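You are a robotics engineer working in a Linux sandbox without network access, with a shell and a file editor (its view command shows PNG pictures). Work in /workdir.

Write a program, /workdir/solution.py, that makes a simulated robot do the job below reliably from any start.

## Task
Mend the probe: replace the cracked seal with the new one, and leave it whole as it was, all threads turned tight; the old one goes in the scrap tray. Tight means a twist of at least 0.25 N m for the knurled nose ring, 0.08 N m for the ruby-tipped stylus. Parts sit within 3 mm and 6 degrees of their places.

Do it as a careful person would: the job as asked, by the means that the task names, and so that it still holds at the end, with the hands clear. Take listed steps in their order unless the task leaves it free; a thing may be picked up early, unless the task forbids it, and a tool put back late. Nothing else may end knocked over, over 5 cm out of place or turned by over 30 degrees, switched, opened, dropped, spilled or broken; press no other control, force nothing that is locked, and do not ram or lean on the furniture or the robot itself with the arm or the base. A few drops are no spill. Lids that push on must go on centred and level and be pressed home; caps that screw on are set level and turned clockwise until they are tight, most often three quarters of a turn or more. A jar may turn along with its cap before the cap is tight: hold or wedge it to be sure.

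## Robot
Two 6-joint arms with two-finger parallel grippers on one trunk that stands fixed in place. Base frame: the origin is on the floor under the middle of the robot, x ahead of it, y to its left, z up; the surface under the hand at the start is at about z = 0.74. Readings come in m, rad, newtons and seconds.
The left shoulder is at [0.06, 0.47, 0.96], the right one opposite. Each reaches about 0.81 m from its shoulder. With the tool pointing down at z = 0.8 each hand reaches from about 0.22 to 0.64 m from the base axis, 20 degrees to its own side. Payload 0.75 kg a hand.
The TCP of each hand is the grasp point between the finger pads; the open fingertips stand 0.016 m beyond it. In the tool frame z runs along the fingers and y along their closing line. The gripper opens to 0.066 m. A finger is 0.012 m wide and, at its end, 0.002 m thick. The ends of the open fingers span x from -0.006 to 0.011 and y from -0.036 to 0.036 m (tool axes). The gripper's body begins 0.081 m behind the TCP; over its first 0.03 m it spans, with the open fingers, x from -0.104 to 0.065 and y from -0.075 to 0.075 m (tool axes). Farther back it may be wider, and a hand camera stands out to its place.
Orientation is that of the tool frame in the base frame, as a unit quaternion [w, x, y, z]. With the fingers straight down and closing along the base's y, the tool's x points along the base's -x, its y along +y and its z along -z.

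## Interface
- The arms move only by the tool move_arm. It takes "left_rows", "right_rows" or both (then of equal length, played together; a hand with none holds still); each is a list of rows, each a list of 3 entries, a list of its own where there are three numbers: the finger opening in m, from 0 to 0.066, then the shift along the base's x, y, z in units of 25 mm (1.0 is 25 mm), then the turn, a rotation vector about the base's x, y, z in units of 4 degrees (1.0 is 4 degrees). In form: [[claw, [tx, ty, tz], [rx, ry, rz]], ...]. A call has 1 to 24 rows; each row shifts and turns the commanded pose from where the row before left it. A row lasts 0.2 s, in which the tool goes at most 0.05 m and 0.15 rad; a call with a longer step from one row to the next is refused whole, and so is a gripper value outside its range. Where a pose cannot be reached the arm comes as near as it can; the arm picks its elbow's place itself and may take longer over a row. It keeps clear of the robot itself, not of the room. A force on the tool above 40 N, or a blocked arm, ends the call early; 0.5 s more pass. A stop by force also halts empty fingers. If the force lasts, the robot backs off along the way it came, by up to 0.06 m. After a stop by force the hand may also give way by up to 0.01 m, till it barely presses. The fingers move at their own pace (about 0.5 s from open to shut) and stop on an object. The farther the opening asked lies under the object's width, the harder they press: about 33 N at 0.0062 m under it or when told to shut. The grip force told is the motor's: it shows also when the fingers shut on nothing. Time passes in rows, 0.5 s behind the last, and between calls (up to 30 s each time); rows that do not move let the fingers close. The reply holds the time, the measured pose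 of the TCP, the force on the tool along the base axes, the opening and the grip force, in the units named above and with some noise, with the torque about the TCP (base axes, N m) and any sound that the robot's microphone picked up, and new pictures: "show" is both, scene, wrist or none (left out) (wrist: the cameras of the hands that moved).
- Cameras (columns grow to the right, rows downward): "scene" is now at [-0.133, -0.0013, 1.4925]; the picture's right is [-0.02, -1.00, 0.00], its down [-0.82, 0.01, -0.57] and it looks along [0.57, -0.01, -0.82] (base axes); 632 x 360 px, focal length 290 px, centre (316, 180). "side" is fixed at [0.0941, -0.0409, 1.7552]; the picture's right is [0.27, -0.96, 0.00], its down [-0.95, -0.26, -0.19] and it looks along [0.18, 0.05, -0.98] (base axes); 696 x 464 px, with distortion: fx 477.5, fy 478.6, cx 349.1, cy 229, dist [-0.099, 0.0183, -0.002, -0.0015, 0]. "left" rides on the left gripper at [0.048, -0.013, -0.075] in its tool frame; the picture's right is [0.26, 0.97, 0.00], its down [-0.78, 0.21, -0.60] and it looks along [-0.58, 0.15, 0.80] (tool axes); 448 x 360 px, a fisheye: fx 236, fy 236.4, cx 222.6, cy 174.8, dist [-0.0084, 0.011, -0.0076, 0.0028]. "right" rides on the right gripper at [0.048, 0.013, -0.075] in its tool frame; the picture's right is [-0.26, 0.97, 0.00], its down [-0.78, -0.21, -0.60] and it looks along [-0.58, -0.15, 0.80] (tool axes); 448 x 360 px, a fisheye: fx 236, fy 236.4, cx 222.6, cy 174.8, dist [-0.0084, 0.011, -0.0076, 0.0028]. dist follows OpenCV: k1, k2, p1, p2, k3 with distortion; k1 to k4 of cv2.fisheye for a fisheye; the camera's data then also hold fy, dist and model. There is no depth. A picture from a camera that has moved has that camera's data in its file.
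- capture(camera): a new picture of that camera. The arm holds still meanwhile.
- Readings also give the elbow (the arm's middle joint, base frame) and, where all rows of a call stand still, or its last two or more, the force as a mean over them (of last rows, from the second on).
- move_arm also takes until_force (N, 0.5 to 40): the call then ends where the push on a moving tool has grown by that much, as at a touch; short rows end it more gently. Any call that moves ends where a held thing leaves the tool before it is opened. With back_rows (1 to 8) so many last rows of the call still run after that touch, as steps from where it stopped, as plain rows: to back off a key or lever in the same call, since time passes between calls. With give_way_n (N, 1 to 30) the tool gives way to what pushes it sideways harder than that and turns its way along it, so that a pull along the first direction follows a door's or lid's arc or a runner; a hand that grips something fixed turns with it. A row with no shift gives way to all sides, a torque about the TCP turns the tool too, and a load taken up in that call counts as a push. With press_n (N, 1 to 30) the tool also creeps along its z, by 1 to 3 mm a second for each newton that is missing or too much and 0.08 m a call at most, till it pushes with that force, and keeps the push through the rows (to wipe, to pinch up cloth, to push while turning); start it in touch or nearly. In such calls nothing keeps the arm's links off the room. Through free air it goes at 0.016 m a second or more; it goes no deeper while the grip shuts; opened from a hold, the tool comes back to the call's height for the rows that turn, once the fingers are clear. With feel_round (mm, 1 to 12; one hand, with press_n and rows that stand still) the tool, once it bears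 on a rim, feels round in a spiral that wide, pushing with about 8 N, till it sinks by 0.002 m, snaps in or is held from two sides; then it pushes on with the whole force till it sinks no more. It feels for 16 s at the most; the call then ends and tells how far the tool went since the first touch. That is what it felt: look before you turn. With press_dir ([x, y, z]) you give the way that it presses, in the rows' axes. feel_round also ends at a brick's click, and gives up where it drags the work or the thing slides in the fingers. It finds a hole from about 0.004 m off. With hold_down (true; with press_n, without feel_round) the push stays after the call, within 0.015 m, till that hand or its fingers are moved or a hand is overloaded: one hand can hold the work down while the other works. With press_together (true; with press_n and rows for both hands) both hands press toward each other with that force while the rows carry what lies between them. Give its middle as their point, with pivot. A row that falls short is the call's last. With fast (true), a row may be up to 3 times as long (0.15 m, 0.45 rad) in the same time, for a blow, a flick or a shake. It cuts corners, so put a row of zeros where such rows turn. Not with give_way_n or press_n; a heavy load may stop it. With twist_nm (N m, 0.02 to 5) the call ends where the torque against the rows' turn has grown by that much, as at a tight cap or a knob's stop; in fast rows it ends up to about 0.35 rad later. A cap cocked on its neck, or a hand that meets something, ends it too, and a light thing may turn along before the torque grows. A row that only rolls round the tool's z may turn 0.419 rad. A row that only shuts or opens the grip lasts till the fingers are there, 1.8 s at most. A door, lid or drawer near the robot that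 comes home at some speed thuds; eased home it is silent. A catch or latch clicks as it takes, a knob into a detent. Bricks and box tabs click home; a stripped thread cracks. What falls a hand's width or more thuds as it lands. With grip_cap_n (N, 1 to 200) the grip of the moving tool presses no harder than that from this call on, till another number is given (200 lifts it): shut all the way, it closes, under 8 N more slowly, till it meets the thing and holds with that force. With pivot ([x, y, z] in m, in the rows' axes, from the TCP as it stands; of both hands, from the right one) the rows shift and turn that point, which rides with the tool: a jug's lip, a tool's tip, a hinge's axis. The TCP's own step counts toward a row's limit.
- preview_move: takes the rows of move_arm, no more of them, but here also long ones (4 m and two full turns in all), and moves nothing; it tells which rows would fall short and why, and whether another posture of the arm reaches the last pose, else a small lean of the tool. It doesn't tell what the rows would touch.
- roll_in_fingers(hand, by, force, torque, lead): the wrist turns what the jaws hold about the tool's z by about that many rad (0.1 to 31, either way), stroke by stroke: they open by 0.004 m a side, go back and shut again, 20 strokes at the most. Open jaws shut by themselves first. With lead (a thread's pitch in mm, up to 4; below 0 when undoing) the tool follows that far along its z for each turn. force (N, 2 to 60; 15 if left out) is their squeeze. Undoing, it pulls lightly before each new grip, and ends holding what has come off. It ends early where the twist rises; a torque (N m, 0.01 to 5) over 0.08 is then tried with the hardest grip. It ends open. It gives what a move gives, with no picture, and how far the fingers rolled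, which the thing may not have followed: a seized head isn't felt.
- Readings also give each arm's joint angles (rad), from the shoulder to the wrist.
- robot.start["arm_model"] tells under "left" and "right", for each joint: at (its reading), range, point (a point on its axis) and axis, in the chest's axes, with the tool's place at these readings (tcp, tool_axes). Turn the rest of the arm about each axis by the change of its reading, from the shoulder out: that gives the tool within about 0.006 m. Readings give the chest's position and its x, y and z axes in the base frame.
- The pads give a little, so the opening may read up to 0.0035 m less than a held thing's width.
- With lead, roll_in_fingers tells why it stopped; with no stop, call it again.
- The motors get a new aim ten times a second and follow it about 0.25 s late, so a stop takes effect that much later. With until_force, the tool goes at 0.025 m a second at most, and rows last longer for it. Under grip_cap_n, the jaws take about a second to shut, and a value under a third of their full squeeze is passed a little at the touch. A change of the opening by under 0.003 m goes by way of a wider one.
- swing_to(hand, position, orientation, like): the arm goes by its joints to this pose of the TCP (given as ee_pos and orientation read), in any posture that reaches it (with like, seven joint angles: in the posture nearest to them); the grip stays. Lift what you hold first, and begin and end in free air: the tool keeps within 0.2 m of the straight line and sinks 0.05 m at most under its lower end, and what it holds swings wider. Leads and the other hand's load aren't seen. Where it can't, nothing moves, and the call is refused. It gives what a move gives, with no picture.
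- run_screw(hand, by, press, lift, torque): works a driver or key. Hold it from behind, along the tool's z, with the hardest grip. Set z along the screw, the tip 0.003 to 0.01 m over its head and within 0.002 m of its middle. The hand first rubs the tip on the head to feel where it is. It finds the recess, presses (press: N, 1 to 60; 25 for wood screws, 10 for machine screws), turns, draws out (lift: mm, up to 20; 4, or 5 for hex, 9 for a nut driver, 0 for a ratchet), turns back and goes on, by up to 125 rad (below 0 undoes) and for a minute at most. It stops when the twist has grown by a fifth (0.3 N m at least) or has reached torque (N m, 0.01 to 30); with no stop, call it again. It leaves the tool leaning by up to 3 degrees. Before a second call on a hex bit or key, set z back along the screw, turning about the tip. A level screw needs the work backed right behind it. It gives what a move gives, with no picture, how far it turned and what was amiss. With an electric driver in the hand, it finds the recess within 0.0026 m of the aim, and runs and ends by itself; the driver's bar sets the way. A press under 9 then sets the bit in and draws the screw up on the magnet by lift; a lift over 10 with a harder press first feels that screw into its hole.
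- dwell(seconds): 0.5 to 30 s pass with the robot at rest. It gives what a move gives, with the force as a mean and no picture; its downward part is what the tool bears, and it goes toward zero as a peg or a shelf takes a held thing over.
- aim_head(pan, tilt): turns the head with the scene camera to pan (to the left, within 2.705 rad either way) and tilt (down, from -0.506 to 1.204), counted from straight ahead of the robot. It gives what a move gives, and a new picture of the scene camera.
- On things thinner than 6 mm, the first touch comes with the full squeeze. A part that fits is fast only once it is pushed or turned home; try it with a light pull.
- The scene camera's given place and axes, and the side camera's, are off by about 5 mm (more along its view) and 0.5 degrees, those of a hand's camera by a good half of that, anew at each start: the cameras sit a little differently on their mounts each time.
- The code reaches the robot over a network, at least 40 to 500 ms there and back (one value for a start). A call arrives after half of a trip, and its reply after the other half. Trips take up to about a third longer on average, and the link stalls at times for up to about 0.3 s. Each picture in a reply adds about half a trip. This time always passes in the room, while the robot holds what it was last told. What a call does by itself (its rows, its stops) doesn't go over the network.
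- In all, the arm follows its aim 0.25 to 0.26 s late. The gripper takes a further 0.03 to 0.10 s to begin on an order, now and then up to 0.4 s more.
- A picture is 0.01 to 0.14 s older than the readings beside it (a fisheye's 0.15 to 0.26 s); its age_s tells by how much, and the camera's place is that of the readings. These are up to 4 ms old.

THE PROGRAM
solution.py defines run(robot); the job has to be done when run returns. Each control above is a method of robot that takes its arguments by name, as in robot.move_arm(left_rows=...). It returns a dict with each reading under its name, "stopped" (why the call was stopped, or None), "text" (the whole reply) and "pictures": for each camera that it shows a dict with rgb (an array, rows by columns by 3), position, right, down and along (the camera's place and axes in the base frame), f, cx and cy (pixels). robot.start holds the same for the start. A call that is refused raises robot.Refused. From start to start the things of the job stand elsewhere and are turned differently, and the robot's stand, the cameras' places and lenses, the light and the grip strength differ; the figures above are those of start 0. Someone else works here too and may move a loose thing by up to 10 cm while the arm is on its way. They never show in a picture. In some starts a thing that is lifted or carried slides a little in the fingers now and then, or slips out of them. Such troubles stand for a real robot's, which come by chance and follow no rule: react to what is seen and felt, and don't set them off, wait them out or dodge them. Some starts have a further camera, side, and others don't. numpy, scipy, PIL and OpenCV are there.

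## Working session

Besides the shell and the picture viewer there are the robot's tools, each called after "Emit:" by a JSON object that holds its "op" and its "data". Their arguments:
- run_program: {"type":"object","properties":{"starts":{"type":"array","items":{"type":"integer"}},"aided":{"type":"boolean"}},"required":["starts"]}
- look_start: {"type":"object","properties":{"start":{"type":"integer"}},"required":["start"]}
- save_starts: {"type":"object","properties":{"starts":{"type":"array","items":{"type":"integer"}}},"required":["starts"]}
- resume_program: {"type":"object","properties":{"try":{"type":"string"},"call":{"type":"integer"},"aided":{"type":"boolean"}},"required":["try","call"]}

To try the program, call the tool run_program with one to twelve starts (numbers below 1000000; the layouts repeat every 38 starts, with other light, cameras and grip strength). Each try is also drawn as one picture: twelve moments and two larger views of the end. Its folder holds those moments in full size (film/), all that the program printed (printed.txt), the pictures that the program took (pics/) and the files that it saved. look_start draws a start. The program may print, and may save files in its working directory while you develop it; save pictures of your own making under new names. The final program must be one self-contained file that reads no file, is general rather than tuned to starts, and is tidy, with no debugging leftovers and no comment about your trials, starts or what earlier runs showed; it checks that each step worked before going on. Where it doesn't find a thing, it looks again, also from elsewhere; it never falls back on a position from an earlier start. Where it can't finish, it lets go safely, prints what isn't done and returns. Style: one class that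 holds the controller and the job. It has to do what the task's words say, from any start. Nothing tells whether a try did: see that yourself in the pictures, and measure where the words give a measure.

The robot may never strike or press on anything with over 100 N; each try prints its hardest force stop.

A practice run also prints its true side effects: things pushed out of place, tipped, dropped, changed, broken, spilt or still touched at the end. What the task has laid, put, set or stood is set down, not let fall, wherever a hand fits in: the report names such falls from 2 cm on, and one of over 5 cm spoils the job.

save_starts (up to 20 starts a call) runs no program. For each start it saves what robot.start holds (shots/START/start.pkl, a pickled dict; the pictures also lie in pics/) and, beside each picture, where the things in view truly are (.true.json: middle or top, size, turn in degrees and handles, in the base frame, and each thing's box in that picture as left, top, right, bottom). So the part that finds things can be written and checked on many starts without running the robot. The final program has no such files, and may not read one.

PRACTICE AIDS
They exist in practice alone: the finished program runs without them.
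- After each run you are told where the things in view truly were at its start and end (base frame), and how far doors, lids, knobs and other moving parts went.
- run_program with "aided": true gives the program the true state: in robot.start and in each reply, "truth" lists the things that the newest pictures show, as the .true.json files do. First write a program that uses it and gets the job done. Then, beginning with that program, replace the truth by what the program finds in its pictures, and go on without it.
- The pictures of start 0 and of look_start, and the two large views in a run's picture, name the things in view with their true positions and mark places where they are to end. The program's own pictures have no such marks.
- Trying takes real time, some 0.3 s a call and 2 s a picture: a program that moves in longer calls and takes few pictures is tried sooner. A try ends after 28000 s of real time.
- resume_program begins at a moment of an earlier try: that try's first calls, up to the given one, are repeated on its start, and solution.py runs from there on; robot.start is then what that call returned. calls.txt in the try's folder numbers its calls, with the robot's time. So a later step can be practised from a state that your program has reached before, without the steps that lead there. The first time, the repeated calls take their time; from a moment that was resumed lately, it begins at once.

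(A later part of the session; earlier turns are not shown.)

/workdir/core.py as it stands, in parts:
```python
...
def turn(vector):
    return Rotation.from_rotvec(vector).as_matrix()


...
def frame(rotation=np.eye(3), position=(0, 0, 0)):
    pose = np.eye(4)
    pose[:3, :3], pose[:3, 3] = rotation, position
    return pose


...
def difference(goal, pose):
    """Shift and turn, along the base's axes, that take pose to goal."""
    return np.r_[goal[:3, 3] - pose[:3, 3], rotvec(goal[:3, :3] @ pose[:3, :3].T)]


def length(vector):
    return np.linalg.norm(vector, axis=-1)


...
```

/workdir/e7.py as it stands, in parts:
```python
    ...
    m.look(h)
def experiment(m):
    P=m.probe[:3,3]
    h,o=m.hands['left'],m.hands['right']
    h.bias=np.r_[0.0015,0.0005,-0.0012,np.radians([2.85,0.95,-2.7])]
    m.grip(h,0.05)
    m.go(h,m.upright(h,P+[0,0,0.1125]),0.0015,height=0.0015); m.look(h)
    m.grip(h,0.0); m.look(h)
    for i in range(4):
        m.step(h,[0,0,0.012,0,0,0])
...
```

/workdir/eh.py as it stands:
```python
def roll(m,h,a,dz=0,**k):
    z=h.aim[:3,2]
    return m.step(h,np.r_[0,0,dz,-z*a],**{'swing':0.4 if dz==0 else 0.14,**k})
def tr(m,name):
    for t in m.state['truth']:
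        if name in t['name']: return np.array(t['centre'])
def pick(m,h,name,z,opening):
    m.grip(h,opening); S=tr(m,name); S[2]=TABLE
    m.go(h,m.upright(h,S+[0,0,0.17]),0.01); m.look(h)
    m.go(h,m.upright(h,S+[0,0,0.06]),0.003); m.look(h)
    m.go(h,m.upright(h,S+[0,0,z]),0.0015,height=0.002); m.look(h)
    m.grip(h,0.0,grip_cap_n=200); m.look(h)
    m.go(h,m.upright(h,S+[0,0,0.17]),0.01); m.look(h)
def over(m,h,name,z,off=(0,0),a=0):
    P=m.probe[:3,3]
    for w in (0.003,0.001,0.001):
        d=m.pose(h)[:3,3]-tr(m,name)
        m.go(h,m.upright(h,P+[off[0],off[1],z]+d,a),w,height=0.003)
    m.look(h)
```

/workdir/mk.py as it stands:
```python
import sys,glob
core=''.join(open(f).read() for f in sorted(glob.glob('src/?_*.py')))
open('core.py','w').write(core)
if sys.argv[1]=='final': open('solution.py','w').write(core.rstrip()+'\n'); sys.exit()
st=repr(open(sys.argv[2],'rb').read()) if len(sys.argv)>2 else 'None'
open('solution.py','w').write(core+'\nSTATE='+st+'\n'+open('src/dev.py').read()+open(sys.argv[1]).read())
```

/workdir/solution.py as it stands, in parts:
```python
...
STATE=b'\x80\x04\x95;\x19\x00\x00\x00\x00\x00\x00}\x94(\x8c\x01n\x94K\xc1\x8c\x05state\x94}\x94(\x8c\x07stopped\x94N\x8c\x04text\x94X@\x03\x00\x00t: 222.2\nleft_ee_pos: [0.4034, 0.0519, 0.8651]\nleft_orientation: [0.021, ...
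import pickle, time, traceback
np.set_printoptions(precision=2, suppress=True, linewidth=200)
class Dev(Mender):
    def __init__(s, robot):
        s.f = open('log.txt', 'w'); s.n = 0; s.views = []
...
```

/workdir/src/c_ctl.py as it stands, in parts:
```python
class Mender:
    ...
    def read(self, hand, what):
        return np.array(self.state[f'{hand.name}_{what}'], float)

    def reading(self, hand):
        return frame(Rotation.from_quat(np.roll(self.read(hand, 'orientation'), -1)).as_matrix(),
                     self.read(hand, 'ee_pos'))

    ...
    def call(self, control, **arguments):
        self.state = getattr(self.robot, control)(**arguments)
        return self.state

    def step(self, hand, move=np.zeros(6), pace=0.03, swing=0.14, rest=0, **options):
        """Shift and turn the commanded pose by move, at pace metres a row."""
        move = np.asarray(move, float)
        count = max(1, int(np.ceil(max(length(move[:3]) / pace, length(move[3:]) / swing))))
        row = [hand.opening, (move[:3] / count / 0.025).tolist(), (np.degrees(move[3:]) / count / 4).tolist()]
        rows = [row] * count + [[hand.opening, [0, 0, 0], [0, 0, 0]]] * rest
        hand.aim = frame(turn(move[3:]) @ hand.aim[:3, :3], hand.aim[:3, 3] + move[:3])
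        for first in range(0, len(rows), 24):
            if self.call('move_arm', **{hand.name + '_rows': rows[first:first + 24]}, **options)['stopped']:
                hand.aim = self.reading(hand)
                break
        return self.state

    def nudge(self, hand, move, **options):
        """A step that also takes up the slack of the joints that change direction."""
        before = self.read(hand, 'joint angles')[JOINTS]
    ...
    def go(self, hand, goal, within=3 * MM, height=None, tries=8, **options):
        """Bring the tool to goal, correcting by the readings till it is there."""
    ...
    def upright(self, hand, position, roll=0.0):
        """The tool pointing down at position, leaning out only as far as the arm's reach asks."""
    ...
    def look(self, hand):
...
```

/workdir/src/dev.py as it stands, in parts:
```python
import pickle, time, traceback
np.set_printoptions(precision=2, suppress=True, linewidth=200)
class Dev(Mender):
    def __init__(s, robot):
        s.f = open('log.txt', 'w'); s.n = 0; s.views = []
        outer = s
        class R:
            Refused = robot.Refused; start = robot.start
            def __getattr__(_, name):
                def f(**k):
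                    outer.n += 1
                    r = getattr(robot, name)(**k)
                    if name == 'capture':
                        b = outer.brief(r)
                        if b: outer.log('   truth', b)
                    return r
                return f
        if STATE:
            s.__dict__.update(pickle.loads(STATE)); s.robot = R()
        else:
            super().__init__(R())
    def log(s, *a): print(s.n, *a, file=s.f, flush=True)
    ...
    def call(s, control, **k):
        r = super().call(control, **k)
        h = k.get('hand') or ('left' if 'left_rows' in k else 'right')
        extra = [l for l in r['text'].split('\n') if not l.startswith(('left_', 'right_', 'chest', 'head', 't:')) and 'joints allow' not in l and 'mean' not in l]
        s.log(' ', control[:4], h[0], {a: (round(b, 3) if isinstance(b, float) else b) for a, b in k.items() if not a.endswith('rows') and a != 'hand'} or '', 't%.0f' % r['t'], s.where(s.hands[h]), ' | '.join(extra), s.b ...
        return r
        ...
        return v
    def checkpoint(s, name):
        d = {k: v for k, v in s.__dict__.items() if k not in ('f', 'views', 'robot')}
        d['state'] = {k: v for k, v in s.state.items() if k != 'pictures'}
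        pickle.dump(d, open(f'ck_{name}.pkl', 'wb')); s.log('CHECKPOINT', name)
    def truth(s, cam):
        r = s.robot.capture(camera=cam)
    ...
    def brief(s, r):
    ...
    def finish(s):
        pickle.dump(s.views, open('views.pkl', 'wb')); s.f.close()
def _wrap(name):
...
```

```bash
cd /workdir; cat runs/013_start0/log.txt | cut -c1-260
```

```text
194   move l  t224 p[ -4.9   1.5 124.3] tilt[ 2.9 -0.8] q6 0.04 gap 50.0/0N F[-1  1  0] T[ 0.06  0.11 -0.14]  
195   move l  t224 p[ -1.4   2.  110.5] tilt[-0.1  0.2] q6 0.02 gap 50.0/0N F[-9 10  0] T[-0.06 -0.07  0.12]  
196   move l  t225 p[ -0.5   0.6 112.8] tilt[-0.3  0.2] q6 0.02 gap 50.0/0N F[-10  11   0] T[-0.02 -0.07  0.08]  
198   move l  t226 p[  0.1   0.  113.6] tilt[-0.1  0.2] q6 0.02 gap 29.9/33N F[-7  8  0] T[0.   0.06 0.  ]   <cra[  0   0 100] y-92 t0>
200   move l  t227 p[  0.    0.2 117.6] tilt[-0.5  0.4] q6 0.02 gap 29.9/34N F[-5  7 -4] T[-0.12 -0.12 -0.02]   <cra[  0   0 103] y-92 t0>
201   move l  t228 p[  0.   -0.1 125. ] tilt[-0.8  0.8] q6 0.02 gap 29.9/33N F[-3  3 -5] T[-0.15 -0.09 -0.03]   <cra[  0   0 111] y-92 t1>
202   move l  t229 p[  0.    0.2 134.5] tilt[-1.1  1.2] q6 0.02 gap 29.9/33N F[-2  2 -4] T[-0.08 -0.02 -0.1 ]   <cra[  0   1 120] y-92 t1>
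203   move l  t230 p[ -0.6   0.6 142.1] tilt[-1.2  1.4] q6 0.02 gap 29.9/33N F[ 0  0 -5] T[-0.12 -0.05 -0.1 ]   <cra[  0   1 128] y-92 t2>
204   move l  t231 p[  3.3  -3.5 185.9] tilt[ 0.9 -1.3] q6 0.04 gap 29.9/33N F[ 1 -2 -4] T[-0.06  0.01 -0.12]   <cra[  4  -4 172] y-91 t2>
205   move l  t232 p[  0.5   1.1 172.4] tilt[ 0.5 -0.4] q6 0.03 gap 29.9/32N F[ 4 -3  4] T[0.06 0.12 0.07]   <cra[  1   1 158] y-92 t1>
207   move l  t233 p[ -53.8 -134.5  167.5] tilt[  5.9 -11.7] q6 0.04 gap 29.9/33N F[-9 17 -3] T[-0.03 -0.11  0.03]   <cra[ -52 -137  153] y-104 t13>
208    truth  <cra[ -52 -138  153] y-104 t14>
209   move l  t235 p[ -49.  -123.1   29.6] tilt[ 4.3 -6.8] q6 0.03 gap 29.9/33N F[-9 14  3] T[0.06 0.11 0.13]   <cra[ -48 -125   15] y-103 t8>
210   move l  t236 p[ -47.7 -130.9   31.4] tilt[ 4.4 -7.9] q6 0.02 gap 29.9/34N F[-9 18  2] T[-0.03 -0.1   0.12]   <cra[ -47 -133   17] y-104 t9>
211    truth  <cra[ -48 -133   16] y-104 t9>
212   move l {'press_n': 4} t239 p[ -46.5 -135.4   22.2] tilt[ 4.2 -8.1] q6 0.02 gap 29.9/33N F[-9 16  7] T[0.24 0.14 0.06]   <cra[ -46 -137    7] y-104 t9>
213   move l  t240 p[ -45.9 -136.3   18.5] tilt[ 4.5 -8.4] q6 0.02 gap 50.0/0N F[  8 -14   4] T[0.28 0.05 0.14]   <cra[ -46 -138    5] y-104 t0>
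215   move l  t241 p[ -46.3 -137.3   57.5] tilt[ 4.1 -7.9] q6 0.03 gap 50.0/0N F[ 11 -18  -4] T[ 0.09  0.04 -0.11]  
217   move l  t243 p[ -47.8 -132.1  162.5] tilt[  6.3 -11.5] q6 0.04 gap 50.0/0N F[ 2 -1 -4] T[-0.11 -0.05 -0.12]  
219   move l  t244 p[  4.5  -3.2 172.3] tilt[ 0.6 -1.1] q6 0.03 gap 50.0/0N F[ 12 -14   0] T[-0.13 -0.01  0.09]  
220   move l  t245 p[ -0.9  -0.4 161.8] tilt[ 0.2 -0.1] q6 0.01 gap 50.0/0N F[ 8 -8  1] T[0.01 0.11 0.12]  
222   move l  t246 p[ -2.   -0.4 127.7] tilt[ 0.1 -0.2] q6 0.02 gap 50.0/0N F[ 0 -2  3] T[ 0.11  0.02 -0.1 ]  
224   move l  t248 p[-29.7  26.9 142. ] tilt[ 0.3 -0.2] q6 0.02 gap 50.0/0N F[  9 -10   0] T[-0.01  0.09  0.13]  
226   move l  t249 p[-69.9  71.1 171.7] tilt[ 0. -0.] q6 0.01 gap 50.0/0N F[ 7 -8  0] T[0.11 0.04 0.  ]  
228   move l  t250 p[-70.5  71.4 171.2] tilt[-0.   0.1] q6 0.01 gap 50.0/0N F[ 8 -8 -1] T[0.11 0.02 0.05]  
229   move l  t251 p[-53.3 116.1 173.2] tilt[ 0.2 -0.4] q6 0.01 gap 50.0/0N F[ 7 -8 -1] T[0.1  0.03 0.11]  
231   move l  t252 p[-51.4 115.1  59.5] tilt[-0.4  0.2] q6 -0.03 gap 50.0/0N F[ 0 -1  2] T[0.1  0.03 0.06]   <new[-57 116   5] y-85 t0>
232    truth  <new[-65 115   5] y-85 t0>
233   move l  t254 p[-52.7 117.3  19.3] tilt[-0.3  0. ] q6 -0.04 gap 50.0/0N F[ 0 -2  4] T[0.09 0.04 0.06]   <new[-123  109    5] y-87 t0>
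235   move l {'grip_cap_n': 200} t255 p[-53.  117.7  18.5] tilt[0. 0.] q6 -0.04 gap 0.0/25N F[ 1 -2  2] T[ 0.07  0.12 -0.09]  
237   move l  t257 p[-48.8 115.7 165.3] tilt[-0.1  0.4] q6 0.01 gap 0.0/25N F[ 0  0 -4] T[-0.06  0.01 -0.11]  
239   move l  t259 p[  0.5   0.2 165.8] tilt[-0.3  0.3] q6 0.03 gap 0.0/25N F[-10  12  -2] T[ 0.01 -0.09 -0.12]  
240   move l  t259 p[  1.4  -1.4 167.4] tilt[-0.2  0.1] q6 0.02 gap 0.0/24N F[ 3 -3 -4] T[-0.03 -0.08  0.11]  
242   move l  t262 p[ 123.9 -113.3  305.1] tilt[ 28.8 -33.1] q6 0.07 gap 0.0/24N F[-14  14  -5] T[ 0.05 -0.08 -0.08]  
243   move l  t262 p[ 125.  -112.2  298.2] tilt[ 28.8 -32.7] q6 0.07 gap 0.0/25N F[ 16 -19   4] T[ 0.09  0.15 -0.01]  
244   move l  t263 p[ 132.8 -117.6  318.3] tilt[ 30.  -33.3] q6 0.08 gap 0.0/25N F[-7  7 -1] T[-0.04 -0.05 -0.07] left hand out of reach, approached as far as the arm can: row 1 (row 1: the arm is stretched; short by 0.013 m and 0.017 rad) 
245   move l  t264 p[ 133.5 -118.1  325.1] tilt[ 30.5 -33.7] q6 0.08 gap 0.0/25N F[0 0 2] T[ 0.19  0.09 -0.1 ] left hand out of reach, approached as far as the arm can: row 1 (row 1: the arm is stretched; short by 0.026 m and 0.035 rad) 
246   move l  t265 p[ 134.2 -118.1  325. ] tilt[ 30.7 -33.7] q6 0.08 gap 0.0/25N F[-3  3  1] T[ 0.16  0.1  -0.06] left hand out of reach, approached as far as the arm can: row 1 (row 1: the arm is stretched; short by 0.025 m and 0.035 rad) 
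247   move l  t266 p[ 135.1 -118.9  325.9] tilt[ 30.8 -34. ] q6 0.08 gap 0.0/25N F[-1  0  2] T[ 0.17  0.12 -0.09] left hand out of reach, approached as far as the arm can: row 1 (row 1: the arm is stretched; short by 0.026 m and 0.035 rad) 
248   move l  t266 p[ 135.1 -119.8  325.8] tilt[ 30.5 -34.3] q6 0.08 gap 0.0/24N F[ 0 -1  2] T[0.14 0.12 0.07] left hand out of reach, approached as far as the arm can: row 1 (row 1: the arm is stretched; short by 0.025 m and 0.035 rad) 
249   move l  t267 p[ 135.2 -119.7  325.6] tilt[ 30.5 -34.3] q6 0.08 gap 0.0/25N F[0 0 0] T[0.09 0.14 0.12] left hand out of reach, approached as far as the arm can: row 1 (row 1: the arm is stretched; short by 0.025 m and 0.035 rad) 
250   move l  t268 p[ 135.3 -119.7  325.4] tilt[ 30.5 -34.3] q6 0.08 gap 0.0/25N F[ 0 -1  2] T[0.07 0.13 0.08] left hand out of reach, approached as far as the arm can: row 1 (row 1: the arm is stretched; short by 0.025 m and 0.035 rad) 
251   move l  t269 p[ 136.4 -119.9  325.9] tilt[ 30.9 -34.3] q6 0.08 gap 0.0/25N F[0 0 2] T[ 0.15  0.14 -0.06] left hand out of reach, approached as far as the arm can: row 1 (row 1: the arm is stretched; short by 0.024 m and 0.035 rad) 
252   move l  t269 p[ 137.3 -120.5  320.7] tilt[ 30.7 -34.1] q6 0.08 gap 0.0/25N F[ 1 -1  0] T[ 0.1   0.13 -0.06] left hand out of reach, approached as far as the arm can: row 1 (row 1: the arm is stretched; short by 0.03 m and 0.035 rad) 
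253   move l  t270 p[ 137.3 -120.5  320.4] tilt[ 30.7 -34.1] q6 0.08 gap 0.0/25N F[ 0 -2  0] T[ 0.12  0.09 -0.09] left hand out of reach, approached as far as the arm can: row 1 (row 1: the arm is stretched; short by 0.026 m and 0.035 rad) 
254   move l  t271 p[ 137.8 -120.5  316.1] tilt[ 30.6 -34. ] q6 0.08 gap 0.0/25N F[ 1 -2 -2] T[ 0.17  0.13 -0.05] left hand out of reach, approached as far as the arm can: row 1 (row 1: the arm is stretched; short by 0.031 m and 0.035 rad) 
255   move l  t272 p[ 138.5 -120.5  316.7] tilt[ 30.9 -33.8] q6 0.08 gap 0.0/25N F[ 2 -1 -2] T[ 0.17  0.11 -0.07] left hand out of reach, approached as far as the arm can: row 1 (row 1: the arm is stretched; short by 0.025 m and 0.035 rad) 
256   move l  t272 p[ 138.5 -120.4  316.8] tilt[ 30.9 -33.8] q6 0.08 gap 0.0/25N F[ 1 -2 -2] T[ 0.04  0.   -0.06] left hand out of reach, approached as far as the arm can: row 1 (row 1: the arm is stretched; short by 0.028 m and 0.035 rad) 
257   move l  t273 p[ 138.9 -120.9  315.8] tilt[ 30.9 -33.9] q6 0.08 gap 0.0/25N F[ 2 -2 -3] T[ 0.13  0.05 -0.06] left hand out of reach, approached as far as the arm can: row 1 (row 1: the arm is stretched; short by 0.025 m and 0.035 rad) 
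258   move l  t274 p[ 139.3 -120.9  314.5] tilt[ 30.9 -33.8] q6 0.08 gap 0.0/25N F[ 2 -2 -4] T[ 0.17  0.08 -0.08] left hand out of reach, approached as far as the arm can: row 1 (row 1: the arm is stretched; short by 0.029 m and 0.035 rad) 
259   move l  t275 p[ 138.7 -121.9  315. ] tilt[ 30.7 -34.2] q6 0.08 gap 0.0/25N F[ 1 -1 -4] T[0.14 0.16 0.05] left hand out of reach, approached as far as the arm can: row 1 (row 1: the arm is stretched; short by 0.026 m and 0.035 rad) 
261   move l  t276 p[ 138.8 -121.8  315.1] tilt[ 30.7 -34.2] q6 0.08 gap 0.0/25N F[ 1 -2 -4] T[0.09 0.14 0.06] left hand out of reach, approached as far as the arm can: row 1 (row 1: the arm is stretched; short by 0.029 m and 0.035 rad) 
262   move l  t276 p[ 138.9 -122.   315.2] tilt[ 30.8 -34.2] q6 0.08 gap 0.0/25N F[ 1 -3 -3] T[0.11 0.18 0.1 ] left hand out of reach, approached as far as the arm can: row 1 (row 1: the arm is stretched; short by 0.028 m and 0.035 rad) 
263   move l  t277 p[ 139.  -122.   315.3] tilt[ 30.8 -34.2] q6 0.08 gap 0.0/24N F[ 1 -2 -3] T[0.08 0.14 0.05] left hand out of reach, approached as far as the arm can: row 1 (row 1: the arm is stretched; short by 0.026 m and 0.035 rad) 
264   move l  t278 p[ 140.6 -121.3  316. ] tilt[ 31.2 -34. ] q6 0.08 gap 0.0/25N F[ 1 -2 -3] T[ 0.15  0.13 -0.04] left hand out of reach, approached as far as the arm can: row 1 (row 1: the arm is stretched; short by 0.03 m and 0.035 rad) 
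265   move l  t279 p[ 140.8 -121.5  316.3] tilt[ 31.1 -34.2] q6 0.08 gap 0.0/25N F[ 1 -2 -4] T[ 0.14  0.14 -0.06] left hand out of reach, approached as far as the arm can: row 1 (row 1: the arm is stretched; short by 0.028 m and 0.035 rad) 
266   move l  t279 p[ 140.9 -121.4  316.4] tilt[ 31.1 -34.2] q6 0.08 gap 0.0/25N F[ 1 -2 -4] T[ 0.09  0.2  -0.05] left hand out of reach, approached as far as the arm can: row 1 (row 1: the arm is stretched; short by 0.027 m and 0.035 rad) 
267   move l  t280 p[ 140.9 -121.6  316.9] tilt[ 31.2 -34.2] q6 0.08 gap 0.0/25N F[ 0 -2 -4] T[ 0.11  0.13 -0.06] left hand out of reach, approached as far as the arm can: row 1 (row 1: the arm is stretched; short by 0.028 m and 0.035 rad) 
268   move l  t281 p[ 140.9 -121.6  317.1] tilt[ 31.2 -34.2] q6 0.08 gap 0.0/24N F[ 1 -1 -3] T[ 0.14  0.1  -0.04] left hand out of reach, approached as far as the arm can: row 1 (row 1: the arm is stretched; short by 0.029 m and 0.035 rad) 
269   move l  t282 p[ 140.6 -122.7  317.8] tilt[ 31.  -34.5] q6 0.08 gap 0.0/25N F[ 1 -2 -4] T[0.13 0.13 0.04] left hand out of reach, approached as far as the arm can: row 1 (row 1: the arm is stretched; short by 0.029 m and 0.035 rad) 
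270   move l  t282 p[ 140.6 -122.7  317.9] tilt[ 31.1 -34.5] q6 0.08 gap 0.0/25N F[ 0 -2 -4] T[0.1  0.11 0.08] left hand out of reach, approached as far as the arm can: row 1 (row 1: the arm is stretched; short by 0.031 m and 0.035 rad) 
271   move l  t283 p[ 142.2 -121.8  318. ] tilt[ 31.6 -34.3] q6 0.08 gap 0.0/25N F[ 0  0 -3] T[ 0.09  0.14 -0.08] left hand out of reach, approached as far as the arm can: row 1 (row 1: the arm is stretched; short by 0.029 m and 0.035 rad) 
272   move l  t284 p[ 141.9 -121.8  316.8] tilt[ 31.4 -34.3] q6 0.08 gap 0.0/25N F[ 1 -2 -5] T[ 0.15  0.1  -0.05] left hand out of reach, approached as far as the arm can: row 1 (row 1: the arm is stretched; short by 0.03 m and 0.035 rad) 
273   move l  t285 p[ 142.  -121.7  316.9] tilt[ 31.4 -34.3] q6 0.08 gap 0.0/25N F[ 0 -1 -4] T[ 0.13  0.08 -0.04] left hand out of reach, approached as far as the arm can: row 1 (row 1: the arm is stretched; short by 0.027 m and 0.035 rad) 
274   move l  t286 p[ 142.3 -121.7  317.4] tilt[ 31.5 -34.3] q6 0.08 gap 0.0/25N F[ 1 -2 -4] T[ 0.14  0.11 -0.05] left hand out of reach, approached as far as the arm can: row 1 (row 1: the arm is stretched; short by 0.029 m and 0.035 rad) 
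275   move l  t286 p[ 142.4 -121.7  317.6] tilt[ 31.5 -34.3] q6 0.08 gap 0.0/25N F[ 1 -1 -4] T[0.16 0.12 0.01] left hand out of reach, approached as far as the arm can: row 1 (row 1: the arm is stretched; short by 0.027 m and 0.035 rad) 
276   move l  t287 p[ 142.4 -121.6  317.8] tilt[ 31.5 -34.3] q6 0.08 gap 0.0/25N F[ 2 -2 -4] T[ 0.16  0.14 -0.03] left hand out of reach, approached as far as the arm can: row 1 (row 1: the arm is stretched; short by 0.028 m and 0.035 rad) 
277   move l  t288 p[ 142.4 -122.6  318.4] tilt[ 31.5 -34.5] q6 0.08 gap 0.0/25N F[ 0 -1 -5] T[0.11 0.2  0.07] left hand out of reach, approached as far as the arm can: row 1 (row 1: the arm is stretched; short by 0.029 m and 0.035 rad) 
278   move l  t289 p[ 142.6 -122.7  318.6] tilt[ 31.6 -34.6] q6 0.08 gap 0.0/24N F[ 0  0 -5] T[0.12 0.16 0.1 ] left hand out of reach, approached as far as the arm can: row 1 (row 1: the arm is stretched; short by 0.026 m and 0.035 rad) 
279   move l  t289 p[ 142.6 -122.6  318.8] tilt[ 31.6 -34.6] q6 0.08 gap 0.0/25N F[ 1 -1 -5] T[0.09 0.15 0.07] left hand out of reach, approached as far as the arm can: row 1 (row 1: the arm is stretched; short by 0.028 m and 0.035 rad) 
280   move l  t290 p[ 142.7 -122.5  318.9] tilt[ 31.6 -34.6] q6 0.08 gap 0.0/25N F[ 1 -1 -4] T[0.04 0.13 0.05] left hand out of reach, approached as far as the arm can: row 1 (row 1: the arm is stretched; short by 0.027 m and 0.035 rad) 
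281   move l  t291 p[ 142.7 -122.4  319.4] tilt[ 31.6 -34.6] q6 0.08 gap 0.0/25N F[ 1 -1 -4] T[0.04 0.16 0.07] left hand out of reach, approached as far as the arm can: row 1 (row 1: the arm is stretched; short by 0.029 m and 0.035 rad) 
282   move l  t292 p[ 142.8 -122.3  319.6] tilt[ 31.6 -34.6] q6 0.08 gap 0.0/25N F[ 0 -2 -3] T[-0.09 -0.01  0.05] left hand out of reach, approached as far as the arm can: row 1 (row 1: the arm is stretched; short by 0.028 m and 0.035 rad) 
283   move l  t292 p[ 142.8 -122.2  319.9] tilt[ 31.6 -34.6] q6 0.08 gap 0.0/25N F[ 1 -2 -3] T[-0.1  -0.01  0.08] left hand out of reach, approached as far as the arm can: row 1 (row 1: the arm is stretched; short by 0.026 m and 0.035 rad) 
284   move l  t293 p[ 142.9 -122.2  320. ] tilt[ 31.6 -34.6] q6 0.07 gap 0.0/24N F[ 0 -1 -4] T[-0.15  0.04  0.06] left hand out of reach, approached as far as the arm can: row 1 (row 1: the arm is stretched; short by 0.029 m and 0.035 rad) 
285 CHECKPOINT a
286   move l {'press_n': 6, 'feel_round': 4} t306 p[ 144.1 -120.9  324.8] tilt[ 32.  -34.6] q6 0.07 gap 0.0/25N F[ 0 -1 -2] T[0.11 0.03 0.01] left hand out of reach, approached as far as the arm can: row 1, 2, 3, 4, 5, 6, 7, 8, 9 (row 1: the arm is stretched; 
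288   move l {'press_n': 6} t307 p[ 144.6 -121.4  326.3] tilt[ 32.2 -34.8] q6 0.07 gap 0.0/25N F[-1  0 -2] T[0.18 0.1  0.08] left hand out of reach, approached as far as the arm can: row 2 (row 2: the arm is stretched; short by 0.0 m and 0.0 rad) 
290   move l  t308 p[ 144.3 -121.4  325.3] tilt[ 32.  -34.9] q6 0.07 gap 49.6/0N F[-1  0  0] T[-0.12 -0.08  0.05]  
292   move l  t310 p[ -1.3   3.7 194.6] tilt[-10.1 -27.6] q6 -0.09 gap 49.6/0N F[ 10 -10  -1] T[ 0.05 -0.05  0.11]  
293   move l  t312 p[ -3.7  -0.2 166.2] tilt[ -7.7 -14.1] q6 0.66 gap 49.6/0N F[-9 10 -2] T[-0.09 -0.04 -0.08]  
294   move l  t314 p[ -1.7   0.8 165.4] tilt[-12.1   8.1] q6 0.96 gap 49.6/0N F[-5  7  1] T[-0.13 -0.01 -0.11] left hand out of reach, approached as far as the arm can: row 4 (row 4: the arm is stretched; short by 0.001 m and 0.07 rad) 
295   move l  t314 p[ -0.7   0.5 168.8] tilt[-11.4   7.9] q6 0.96 gap 49.6/0N F[-1  2  2] T[-0.19 -0.02 -0.11] left hand out of reach, approached as far as the arm can: row 1 (row 1: the arm is stretched; short by 0.002 m and 0.122 rad) 
< truncated lines 85-100 >
....02  0.    0.11]  
314   move l  t330 p[-99.3 -40.6 175.5] tilt[51.  20.5] q6 0.67 gap 66.0/0N F[  2 -15  -5] T[-0.04  0.04  0.15]  
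315   move l  t332 p[-112.2  -47.8  174.6] tilt[50.5 -2.8] q6 0.01 gap 66.0/0N F[  1 -11  -4] T[-0.03 -0.11  0.14]  
316   move l  t335 p[-107.8  -45.7  178.8] tilt[22.3 21. ] q6 -1.27 gap 66.0/0N F[-5 16 -2] T[-0.07 -0.09  0.12]  
317   move l  t336 p[-109.2  -45.5  176.4] tilt[16.9 28. ] q6 -1.38 gap 66.0/0N F[-4 10  0] T[-0.13 -0.05  0.01] left hand out of reach, approached as far as the arm can: row 2 (row 2: the arm is stretched; short by 0.001 m and 0.122 rad) 
318   move l  t337 p[-109.3  -45.6  178.3] tilt[16.9 28. ] q6 -1.38 gap 66.0/0N F[-3  8  1] T[-0.15  0.02 -0.01] left hand out of reach, approached as far as the arm can: row 1 (row 1: the arm is stretched; short by 0.001 m and 0.122 rad) 
320   move l  t338 p[-109.8  -44.3  177. ] tilt[16.7 28.5] q6 -1.38 gap 66.0/0N F[-2  7  1] T[-0.15  0.   -0.04] left hand out of reach, approached as far as the arm can: row 1 (row 1: the arm is stretched; short by 0.01 m and 0.122 rad) 
321   move l  t338 p[-110.3  -43.7  177.4] tilt[16.6 28.6] q6 -1.38 gap 66.0/0N F[-3  7  1] T[-0.12 -0.08 -0.11] left hand out of reach, approached as far as the arm can: row 1 (row 1: the arm is stretched; short by 0.01 m and 0.122 rad) 
322   move l  t339 p[-111.2  -42.5  168.1] tilt[15.9 29.3] q6 -1.38 gap 66.0/0N F[ 2 -9  0] T[ 0.15  0.02 -0.02] left hand out of reach, approached as far as the arm can: row 1 (row 1: the arm is stretched; short by 0.011 m and 0.122 rad) 
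323   move l  t340 p[-112.3  -41.9  174.2] tilt[15.6 29.4] q6 -1.38 gap 66.0/0N F[-2  7  1] T[-0.14 -0.03 -0.03] left hand out of reach, approached as far as the arm can: row 1 (row 1: the arm is stretched; short by 0.009 m and 0.122 rad) 
324   move l  t341 p[-112.4  -41.2  172.3] tilt[15.5 29.5] q6 -1.37 gap 66.0/0N F[ 1 -4  2] T[ 0.18 -0.01 -0.05] left hand out of reach, approached as far as the arm can: row 1 (row 1: the arm is stretched; short by 0.009 m and 0.122 rad) 
325   move l  t342 p[-113.6  -38.7  160. ] tilt[14.9 30.7] q6 -1.35 gap 66.0/0N F[  4 -16  -2] T[ 0.12  0.   -0.02] left hand out of reach, approached as far as the arm can: row 1 (row 1: the arm is stretched; short by 0.01 m and 0.122 rad) 
326   move l  t342 p[-113.8  -38.4  171. ] tilt[14.8 30.5] q6 -1.36 gap 66.0/0N F[-3  8  1] T[-0.13 -0.02  0.01] left hand out of reach, approached as far as the arm can: row 1 (row 1: the arm is stretched; short by 0.009 m and 0.122 rad) 
327   move l  t343 p[-113.7  -38.3  171. ] tilt[14.8 30.5] q6 -1.36 gap 66.0/0N F[-3  8  0] T[-0.18 -0.04  0.  ] left hand out of reach, approached as far as the arm can: row 1 (row 1: the arm is stretched; short by 0.011 m and 0.122 rad) 
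329   move l  t344 p[-113.6  -38.3  171. ] tilt[14.6 30.5] q6 -1.36 gap 66.0/0N F[-2  7  1] T[-0.13 -0.05  0.05] left hand out of reach, approached as far as the arm can: row 1 (row 1: the arm is stretched; short by 0.013 m and 0.14 rad) 
330   move l  t345 p[-114.2  -37.4  170.1] tilt[14.6 30.8] q6 -1.36 gap 66.0/0N F[-3  7  1] T[-0.17 -0.05  0.  ] left hand out of reach, approached as far as the arm can: row 1 (row 1: the arm is stretched; short by 0.012 m and 0.122 rad) 
331   move l  t346 p[-114.2  -37.3  169.9] tilt[14.5 30.8] q6 -1.36 gap 66.0/0N F[-2  6  2] T[-0.05 -0.1  -0.13] left hand out of reach, approached as far as the arm can: row 1 (row 1: joint 5 at its end (1 is at the shoulder); short by 0.012 m and 0.122 rad) 
332   move l  t347 p[-115.6  -35.3  166.4] tilt[13.8 31.7] q6 -1.37 gap 66.0/0N F[-3  6  2] T[-0.09  0.01  0.05] left hand out of reach, approached as far as the arm can: row 1 (row 1: joint 5 at its end (1 is at the shoulder); short by 0.012 m and 0.122 rad) 
333   move l  t347 p[-115.2  -35.8  168.1] tilt[13.9 31.4] q6 -1.37 gap 66.0/0N F[-1  2  3] T[-0.02  0.08  0.01] left hand out of reach, approached as far as the arm can: row 1 (row 1: joint 5 at its end (1 is at the shoulder); short by 0.012 m and 0.122 rad) 
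334   move l  t348 p[-115.6  -35.   166.7] tilt[13.9 31.7] q6 -1.36 gap 66.0/0N F[-4  5  1] T[-0.09 -0.06 -0.07] left hand out of reach, approached as far as the arm can: row 1 (row 1: joint 5 at its end (1 is at the shoulder); short by 0.013 m and 0.122 rad) 
335   move l  t349 p[-115.5  -35.   166.9] tilt[13.9 31.7] q6 -1.36 gap 66.0/0N F[-1  4  1] T[-0.08 -0.01 -0.02] left hand out of reach, approached as far as the arm can: row 1 (row 1: joint 5 at its end (1 is at the shoulder); short by 0.013 m and 0.122 rad) 
336   move l  t350 p[-115.5  -35.   166.8] tilt[13.9 31.7] q6 -1.36 gap 66.0/0N F[-1  3  2] T[-0.09 -0.02 -0.05] left hand out of reach, approached as far as the arm can: row 1 (row 1: joint 5 at its end (1 is at the shoulder); short by 0.013 m and 0.122 rad) 
338   move l {'grip_cap_n': 200} t351 p[-115.4  -35.   166.7] tilt[13.9 31.7] q6 -1.36 gap 0.0/24N F[-2  3  2] T[-0.06 -0.06 -0.05]  
340   move l  t352 p[-115.3  -34.9  166.7] tilt[13.9 31.7] q6 -1.36 gap 0.0/24N F[-1  4  2] T[-0.07 -0.04 -0.05] left hand out of reach, approached as far as the arm can: row 1 (row 1: joint 5 at its end (1 is at the shoulder); short by 0.001 m and 0.14 rad) 
341   move l  t353 p[-115.2  -34.9  166.6] tilt[13.9 31.7] q6 -1.36 gap 0.0/24N F[-1  2  1] T[-0.05 -0.04 -0.05] left hand out of reach, approached as far as the arm can: row 1 (row 1: joint 5 at its end (1 is at the shoulder); short by 0.001 m and 0.14 rad) 
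342   move l  t354 p[-115.2  -34.9  166.5] tilt[13.9 31.7] q6 -1.36 gap 0.0/24N F[-1  3  1] T[-0.03 -0.02 -0.07] left hand out of reach, approached as far as the arm can: row 1 (row 1: joint 5 at its end (1 is at the shoulder); short by 0.001 m and 0.122 rad) 
343   move l  t354 p[-115.1  -34.9  166.5] tilt[13.9 31.7] q6 -1.36 gap 0.0/24N F[-1  3  1] T[-0.06 -0.01 -0.03] left hand out of reach, approached as far as the arm can: row 1 (row 1: joint 5 at its end (1 is at the shoulder); short by 0.002 m and 0.122 rad) 
344   move l  t355 p[-115.1  -34.8  166.4] tilt[13.9 31.7] q6 -1.36 gap 0.0/24N F[-1  3  2] T[-0.04 -0.03 -0.03] left hand out of reach, approached as far as the arm can: row 1 (row 1: joint 5 at its end (1 is at the shoulder); short by 0.002 m and 0.122 rad) 
345   move l  t356 p[-115.1  -34.7  166.5] tilt[13.9 31.7] q6 -1.36 gap 0.0/24N F[-2  4  2] T[-0.02  0.02 -0.01] left hand out of reach, approached as far as the arm can: row 1 (row 1: joint 5 at its end (1 is at the shoulder); short by 0.001 m and 0.122 rad) 
346   move l  t357 p[-115.1  -34.7  166.4] tilt[13.9 31.7] q6 -1.36 gap 0.0/24N F[-2  4  1] T[-0.02 -0.03 -0.02] left hand out of reach, approached as far as the arm can: row 1 (row 1: joint 5 at its end (1 is at the shoulder); short by 0.001 m and 0.122 rad) 
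347   move l  t357 p[-115.   -34.7  166.4] tilt[13.9 31.7] q6 -1.36 gap 0.0/24N F[-1  3  1] T[-0.08 -0.01 -0.06] left hand out of reach, approached as far as the arm can: row 1 (row 1: joint 5 at its end (1 is at the shoulder); short by 0.001 m and 0.122 rad) 
349   move l  t361 p[-29.6 -10.4 181.3] tilt[ -7.  -42.9] q6 -3.05 gap 0.0/24N F[ 0 -1  2] T[ 0.07 -0.03  0.1 ] left hand out of reach, approached as far as the arm can: row 12 (row 12: joint 6 at its end (1 is at the shoulder); short by 0.004 m and 0.07 rad) 
350   move l  t361 p[-29.8 -10.3 180.6] tilt[ -7.2 -42.9] q6 -3.05 gap 0.0/24N F[-2  1  2] T[ 0.05 -0.07  0.14] left hand out of reach, approached as far as the arm can: row 1 (row 1: joint 6 at its end (1 is at the shoulder); short by 0.003 m and 0.14 rad) 
351   move l  t362 p[-28.1 -10.9 180.8] tilt[ -6.7 -43.1] q6 -3.06 gap 0.0/24N F[ 3 -2  2] T[ 0.06  0.08 -0.04] left hand out of reach, approached as far as the arm can: row 1 (row 1: joint 6 at its end (1 is at the shoulder); short by 0.002 m and 0.122 rad) 
352   move l  t363 p[-28.2 -10.9 180.7] tilt[ -6.7 -43.1] q6 -3.06 gap 0.0/24N F[ 1 -1  2] T[ 0.05  0.06 -0.09] left hand out of reach, approached as far as the arm can: row 1 (row 1: joint 6 at its end (1 is at the shoulder); short by 0.003 m and 0.122 rad) 
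353   move l  t364 p[-28.2 -10.9 180.6] tilt[ -6.7 -43.1] q6 -3.06 gap 0.0/24N F[0 0 2] T[-0.01  0.03  0.03] left hand out of reach, approached as far as the arm can: row 1 (row 1: joint 6 at its end (1 is at the shoulder); short by 0.003 m and 0.122 rad) 
354   move l  t364 p[-26.9 -10.3 179.7] tilt[ -6.4 -42.9] q6 -3.06 gap 0.0/24N F[ 2 -1  0] T[ 0.04  0.02 -0.16] left hand out of reach, approached as far as the arm can: row 1 (row 1: joint 6 at its end (1 is at the shoulder); short by 0.003 m and 0.122 rad) 
355   move l  t365 p[-26.4 -10.4 179.8] tilt[ -6.2 -43. ] q6 -3.06 gap 0.0/25N F[ 0  1 -1] T[-0.05  0.06 -0.09] left hand out of reach, approached as far as the arm can: row 1 (row 1: joint 6 at its end (1 is at the shoulder); short by 0.002 m and 0.122 rad) 
356   move l  t366 p[-26.4 -10.5 179.8] tilt[ -6.2 -43. ] q6 -3.06 gap 0.0/24N F[0 1 1] T[-0.03  0.04 -0.1 ] left hand out of reach, approached as far as the arm can: row 1 (row 1: joint 6 at its end (1 is at the shoulder); short by 0.003 m and 0.122 rad) 
358   move l  t367 p[-25.1 -10.1 178.9] tilt[ -5.8 -42.9] q6 -3.06 gap 0.0/24N F[ 1  1 -2] T[-0.04  0.12 -0.03] left hand out of reach, approached as far as the arm can: row 1 (row 1: joint 6 at its end (1 is at the shoulder); short by 0.012 m and 0.122 rad) 
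359   move l  t368 p[-23.8 -10.1 177.4] tilt[ -5.1 -42.5] q6 -3.06 gap 0.0/24N F[ 1  0 -4] T[-0.04  0.06 -0.1 ] left hand out of reach, approached as far as the arm can: row 1 (row 1: joint 6 at its end (1 is at the shoulder); short by 0.01 m and 0.122 rad) 
360   move l  t368 p[-19.2  -8.7 181.8] tilt[ -3.3 -41.9] q6 -3.06 gap 0.0/24N F[-1  1 -5] T[-0.06 -0.02  0.09] left hand out of reach, approached as far as the arm can: row 1 (row 1: joint 6 at its end (1 is at the shoulder); short by 0.006 m and 0.07 rad) 
361   move l  t370 p[ -9.9  -5.7 192.3] tilt[  1.3 -40.5] q6 -3.06 gap 0.0/24N F[ 2  0 -4] T[-0.05  0.19 -0.02] left hand out of reach, approached as far as the arm can: row 2 (row 2: joint 6 at its end (1 is at the shoulder); short by 0.015 m and 0.14 rad) 
362   move l  t372 p[ 61.2  18.5 276.2] tilt[ 35.4 -29.4] q6 -2.51 gap 0.0/24N F[ 8 -7  0] T[0.17 0.05 0.  ]  
363   move l  t373 p[ 75.6  34.4 299. ] tilt[55.3 -6.1] q6 -1.46 gap 0.0/25N F[-5  9  1] T[ 0.02  0.1  -0.06]  
364   move l  t375 p[ 81.4  29.8 300. ] tilt[43.3 36.4] q6 -1.85 gap 0.0/24N F[-9 16  1] T[-0.18 -0.01 -0.1 ]  
365   move l  t376 p[ 80.7  31.8 311. ] tilt[42.4 37.4] q6 -1.93 gap 0.0/24N F[-7 12  5] T[-0.07  0.03 -0.13] left hand out of reach, approached as far as the arm can: row 1 (row 1: joint 2 at its end (1 is at the shoulder); short by 0.001 m and 0.105 rad) 
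366   move l  t377 p[ 81.1  30.9 298.6] tilt[42.4 37.3] q6 -1.91 gap 0.0/24N F[ 4 -6  1] T[ 0.06  0.19 -0.08] left hand out of reach, approached as far as the arm can: row 1 (row 1: joint 2 at its end (1 is at the shoulder); short by 0.012 m and 0.122 rad) 
367   move l  t378 p[ 79.4  35.6 325.6] tilt[41.7 38.2] q6 -1.95 gap 0.0/24N F[-11  19  10] T[-0.09  0.02 -0.02] left hand out of reach, approached as far as the arm can: row 1 (row 1: joint 2 at its end (1 is at the shoulder); short by 0.012 m and 0.122 rad) 
368   move l  t378 p[ 80.3  35.1 316.2] tilt[41.7 38.1] q6 -1.93 gap 0.0/24N F[-2  4  5] T[ 0.19 -0.04 -0.04] left hand out of reach, approached as far as the arm can: row 1 (row 1: joint 2 at its end (1 is at the shoulder); short by 0.01 m and 0.122 rad) 
369   move l  t379 p[ 78.9  37.6 326.3] tilt[41.3 38.7] q6 -1.96 gap 0.0/24N F[-9 15 12] T[-0.13  0.01 -0.14] left hand out of reach, approached as far as the arm can: row 1 (row 1: joint 2 at its end (1 is at the shoulder); short by 0.012 m and 0.122 rad) 
370   move l  t380 p[ 79.4  38.7 323.8] tilt[41.2 38.7] q6 -1.94 gap 0.0/24N F[-5  8  9] T[ 0.07  0.18 -0.11] left hand out of reach, approached as far as the arm can: row 1 (row 1: joint 2 at its end (1 is at the shoulder); short by 0.011 m and 0.122 rad) 
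371   move l  t381 p[ 79.4  38.5 316. ] tilt[41.  38.7] q6 -1.93 gap 0.0/24N F[-12  19   6] T[-0.15  0.06  0.05] left hand out of reach, approached as far as the arm can: row 1 (row 1: joint 2 at its end (1 is at the shoulder); short by 0.01 m and 0.122 rad) 
372   move l  t382 p[ 80.7  39.2 311.8] tilt[40.8 38.8] q6 -1.92 gap 0.0/24N F[-1  0  4] T[ 0.11 -0.04 -0.1 ] left hand out of reach, approached as far as the arm can: row 1 (row 1: joint 2 at its end (1 is at the shoulder); short by 0.012 m and 0.122 rad) 
373   move l  t383 p[ 78.6  42.6 329.5] tilt[40.3 39.4] q6 -1.96 gap 0.0/23N F[-10  18  11] T[-0.13  0.02 -0.08] left hand out of reach, approached as far as the arm can: row 1 (row 1: joint 2 at its end (1 is at the shoulder); short by 0.012 m and 0.122 rad) 
374   move l  t383 p[ 78.5  43.3 329.5] tilt[40.3 39.5] q6 -1.95 gap 0.0/24N F[-8 15 11] T[-0.05  0.02 -0.13] left hand out of reach, approached as far as the arm can: row 1 (row 1: joint 2 at its end (1 is at the shoulder); short by 0.012 m and 0.122 rad) 
375   move l  t384 p[ 80.6  40.8 304.1] tilt[40.3 39.1] q6 -1.91 gap 0.0/24N F[ 4 -6  0] T[ 0.13  0.01 -0.1 ] left hand out of reach, approached as far as the arm can: row 1 (row 1: joint 2 at its end (1 is at the shoulder); short by 0.012 m and 0.122 rad) 
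376   move l  t385 p[ 78.9  45.9 329.9] tilt[39.6 40. ] q6 -1.96 gap 0.0/24N F[-11  19  11] T[-0.15  0.01  0.11] left hand out of reach, approached as far as the arm can: row 1 (row 1: joint 2 at its end (1 is at the shoulder); short by 0.012 m and 0.122 rad) 
377   move l  t386 p[ 79.3  46.3 326.7] tilt[39.5 40. ] q6 -1.95 gap 0.0/24N F[-5  8  9] T[ 0.04  0.18 -0.11] left hand out of reach, approached as far as the arm can: row 1 (row 1: joint 2 at its end (1 is at the shoulder); short by 0.01 m and 0.122 rad) 
378   move l  t387 p[ 81.2  45.3 313.7] tilt[39.5 39.8] q6 -1.94 gap 0.0/24N F[0 0 4] T[ 0.13  0.03 -0.07] left hand out of reach, approached as far as the arm can: row 1 (row 1: joint 2 at its end (1 is at the shoulder); short by 0.011 m and 0.122 rad) 
379   move l  t388 p[ 79.4  47.6 324.3] tilt[39.1 40.2] q6 -1.95 gap 0.0/24N F[-13  22   8] T[-0.17  0.04  0.08] left hand out of reach, approached as far as the arm can: row 1 (row 1: joint 2 at its end (1 is at the shoulder); short by 0.013 m and 0.122 rad) 
380   move l  t388 p[ 80.6  48.  321.2] tilt[38.9 40.3] q6 -1.95 gap 0.0/24N F[-3  4  7] T[ 0.12  0.05 -0.1 ] left hand out of reach, approached as far as the arm can: row 1 (row 1: joint 2 at its end (1 is at the shoulder); short by 0.012 m and 0.122 rad) 
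381   move l  t389 p[ 80.1  48.4 318.3] tilt[38.8 40.4] q6 -1.95 gap 0.0/24N F[-9 15  6] T[-0.06  0.   -0.03] left hand out of reach, approached as far as the arm can: row 1 (row 1: joint 2 at its end (1 is at the shoulder); short by 0.012 m and 0.122 rad) 
382 CHECKPOINT b
```

```bash
cd /workdir && python3 - <<'E'
s=open('src/c_ctl.py').read()
s=s.replace("""        hand.aim = frame(turn(move[3:]) @ hand.aim[:3, :3], hand.aim[:3, 3] + move[:3])
        for first in range(0, len(rows), 24):
            if self.call('move_arm', **{hand.name + '_rows': rows[first:first + 24]}, **options)['stopped']:
                hand.aim = self.reading(hand)
                break
        return self.state
""","""        for first in range(0, len(rows), 24):
            if self.call('move_arm', **{hand.name + '_rows': rows[first:first + 24]}, **options)['stopped']:
                break
        hand.aim = frame(turn(move[3:]) @ hand.aim[:3, :3])
        if 'now the measured one' in self.state['text'] or length(difference(hand.aim, self.reading(hand))[3:5]) > 0.08:
            hand.aim = self.reading(hand)
        return self.state
""")
open('src/c_ctl.py','w').write(s)
s=open('src/dev.py').read()
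s=s.replace("""                    outer.n += 1
""","""                    outer.snap(); outer.n += 1
""")
s=s.replace("s.n = 0; s.views = []","s.n = 0; s.views = []; s.snaps = {}")
s=s.replace("""    def checkpoint(s, name):
        d = {k: v for k, v in s.__dict__.items() if k not in ('f', 'views', 'robot')}
        d['state'] = {k: v for k, v in s.state.items() if k != 'pictures'}
        pickle.dump(d, open(f'ck_{name}.pkl', 'wb')); s.log('CHECKPOINT', name)
""","""    def snap(s):
        d = {k: v for k, v in s.__dict__.items() if k not in ('f', 'views', 'robot', 'snaps')}
        d['state'] = {k: v for k, v in s.state.items() if k != 'pictures'}
        s.snaps[s.n] = zlib.compress(pickle.dumps(d), 1)
    def checkpoint(s, name): s.log('CHECKPOINT', name)
""")
s=s.replace("pickle.loads(STATE)","pickle.loads(zlib.decompress(STATE))").replace("import pickle, time","import zlib, pickle, time")
s=s.replace("pickle.dump(s.views, open('views.pkl', 'wb'));","s.snap(); pickle.dump(s.snaps, open('snaps.pkl', 'wb')); pickle.dump(s.views, open('views.pkl', 'wb'));")
s=s.replace("' | '.join(extra), s.brief(r))","' | '.join(extra).replace('hand out of reach, approached as far as the arm can', 'OOR')[:260], s.brief(r))")
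open('src/dev.py','w').write(s)
s=open('mk.py').read()
s=s.replace("""st=repr(open(sys.argv[2],'rb').read()) if len(sys.argv)>2 else 'None'""","""import pickle,zlib
st='None' if len(sys.argv)<3 else repr(zlib.compress(open(sys.argv[2],'rb').read())) if sys.argv[2].endswith('pkl') else repr(pickle.load(open('runs/%s/snaps.pkl'%sys.argv[2],'rb'))[int(sys.argv[3])])""")
open('mk.py','w').write(s)
s=open('eh.py').read()
s=s.replace("""    m.go(h,m.upright(h,S+[0,0,0.06]),0.003); m.look(h)
""","""    m.go(h,m.upright(h,S+[0,0,0.055]),0.003); m.look(h); m.step(h,rest=5); m.look(h)
    if length((tr(m,name)-S)[:2])>0.003:
        m.go(h,m.upright(h,S+[0,0,0.17]),0.01)
        return pick(m,h,name,z,opening)
""")
s=s.replace("""    for w in (0.003""","""    assert m.read(h,'finger_gap')>0.01
    for w in (0.003""")
e=open('e7.py').read(); e=e[e.index('def experiment'):]
open('eh.py','w').write(s); open('e7.py','w').write(s+e)
E
python3 mk.py e7.py runs/012_start0/ck_c.pkl
```

```text
(no output)
```

Emit:
{"op": "resume_program", "data": {"try": "012_start0", "call": 193, "aided": true}}

```text
start 0: the program ran to its end; ended at 332 s after 124 calls; force stops 0; side effects: tp ring is still touched; picture: runs/014_start0/film.png
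truly, at the start (base frame, m): new seal middle [0.358, 0.166, 0.745], turned -85.0 degrees; knurled nose ring middle [0.41, 0.05, 0.837], turned -90.0 degrees; ruby-tipped stylus middle [0.41, 0.05, 0.876], turned -90.0 degrees; scrap top [0.261, -0.204, 0.744], turned -116.0 degrees; scrap tray middle [0.261, -0.204, 0.754], turned -116.0 degrees; leaflet middle [0.623, -0.042, 0.873], turned -96.0 degrees
truly, at the end (base frame, m): new seal middle [0.41, 0.05, 0.839], turned -82.0 degrees; knurled nose ring middle [0.409, 0.051, 0.874], turned 62.0 degrees; ruby-tipped stylus middle [0.29, 0.099, 0.765], turned 137.0 degrees; cracked seal middle [0.364, -0.088, 0.745], turned -104.0 degrees; scrap top [0.261, -0.204, 0.744], turned -116.0 degrees; leaflet middle [0.623, -0.042, 0.873], turned -96.0 degrees; scrap tray middle [0.261, -0.204, 0.754], turned -116.0 degrees
```

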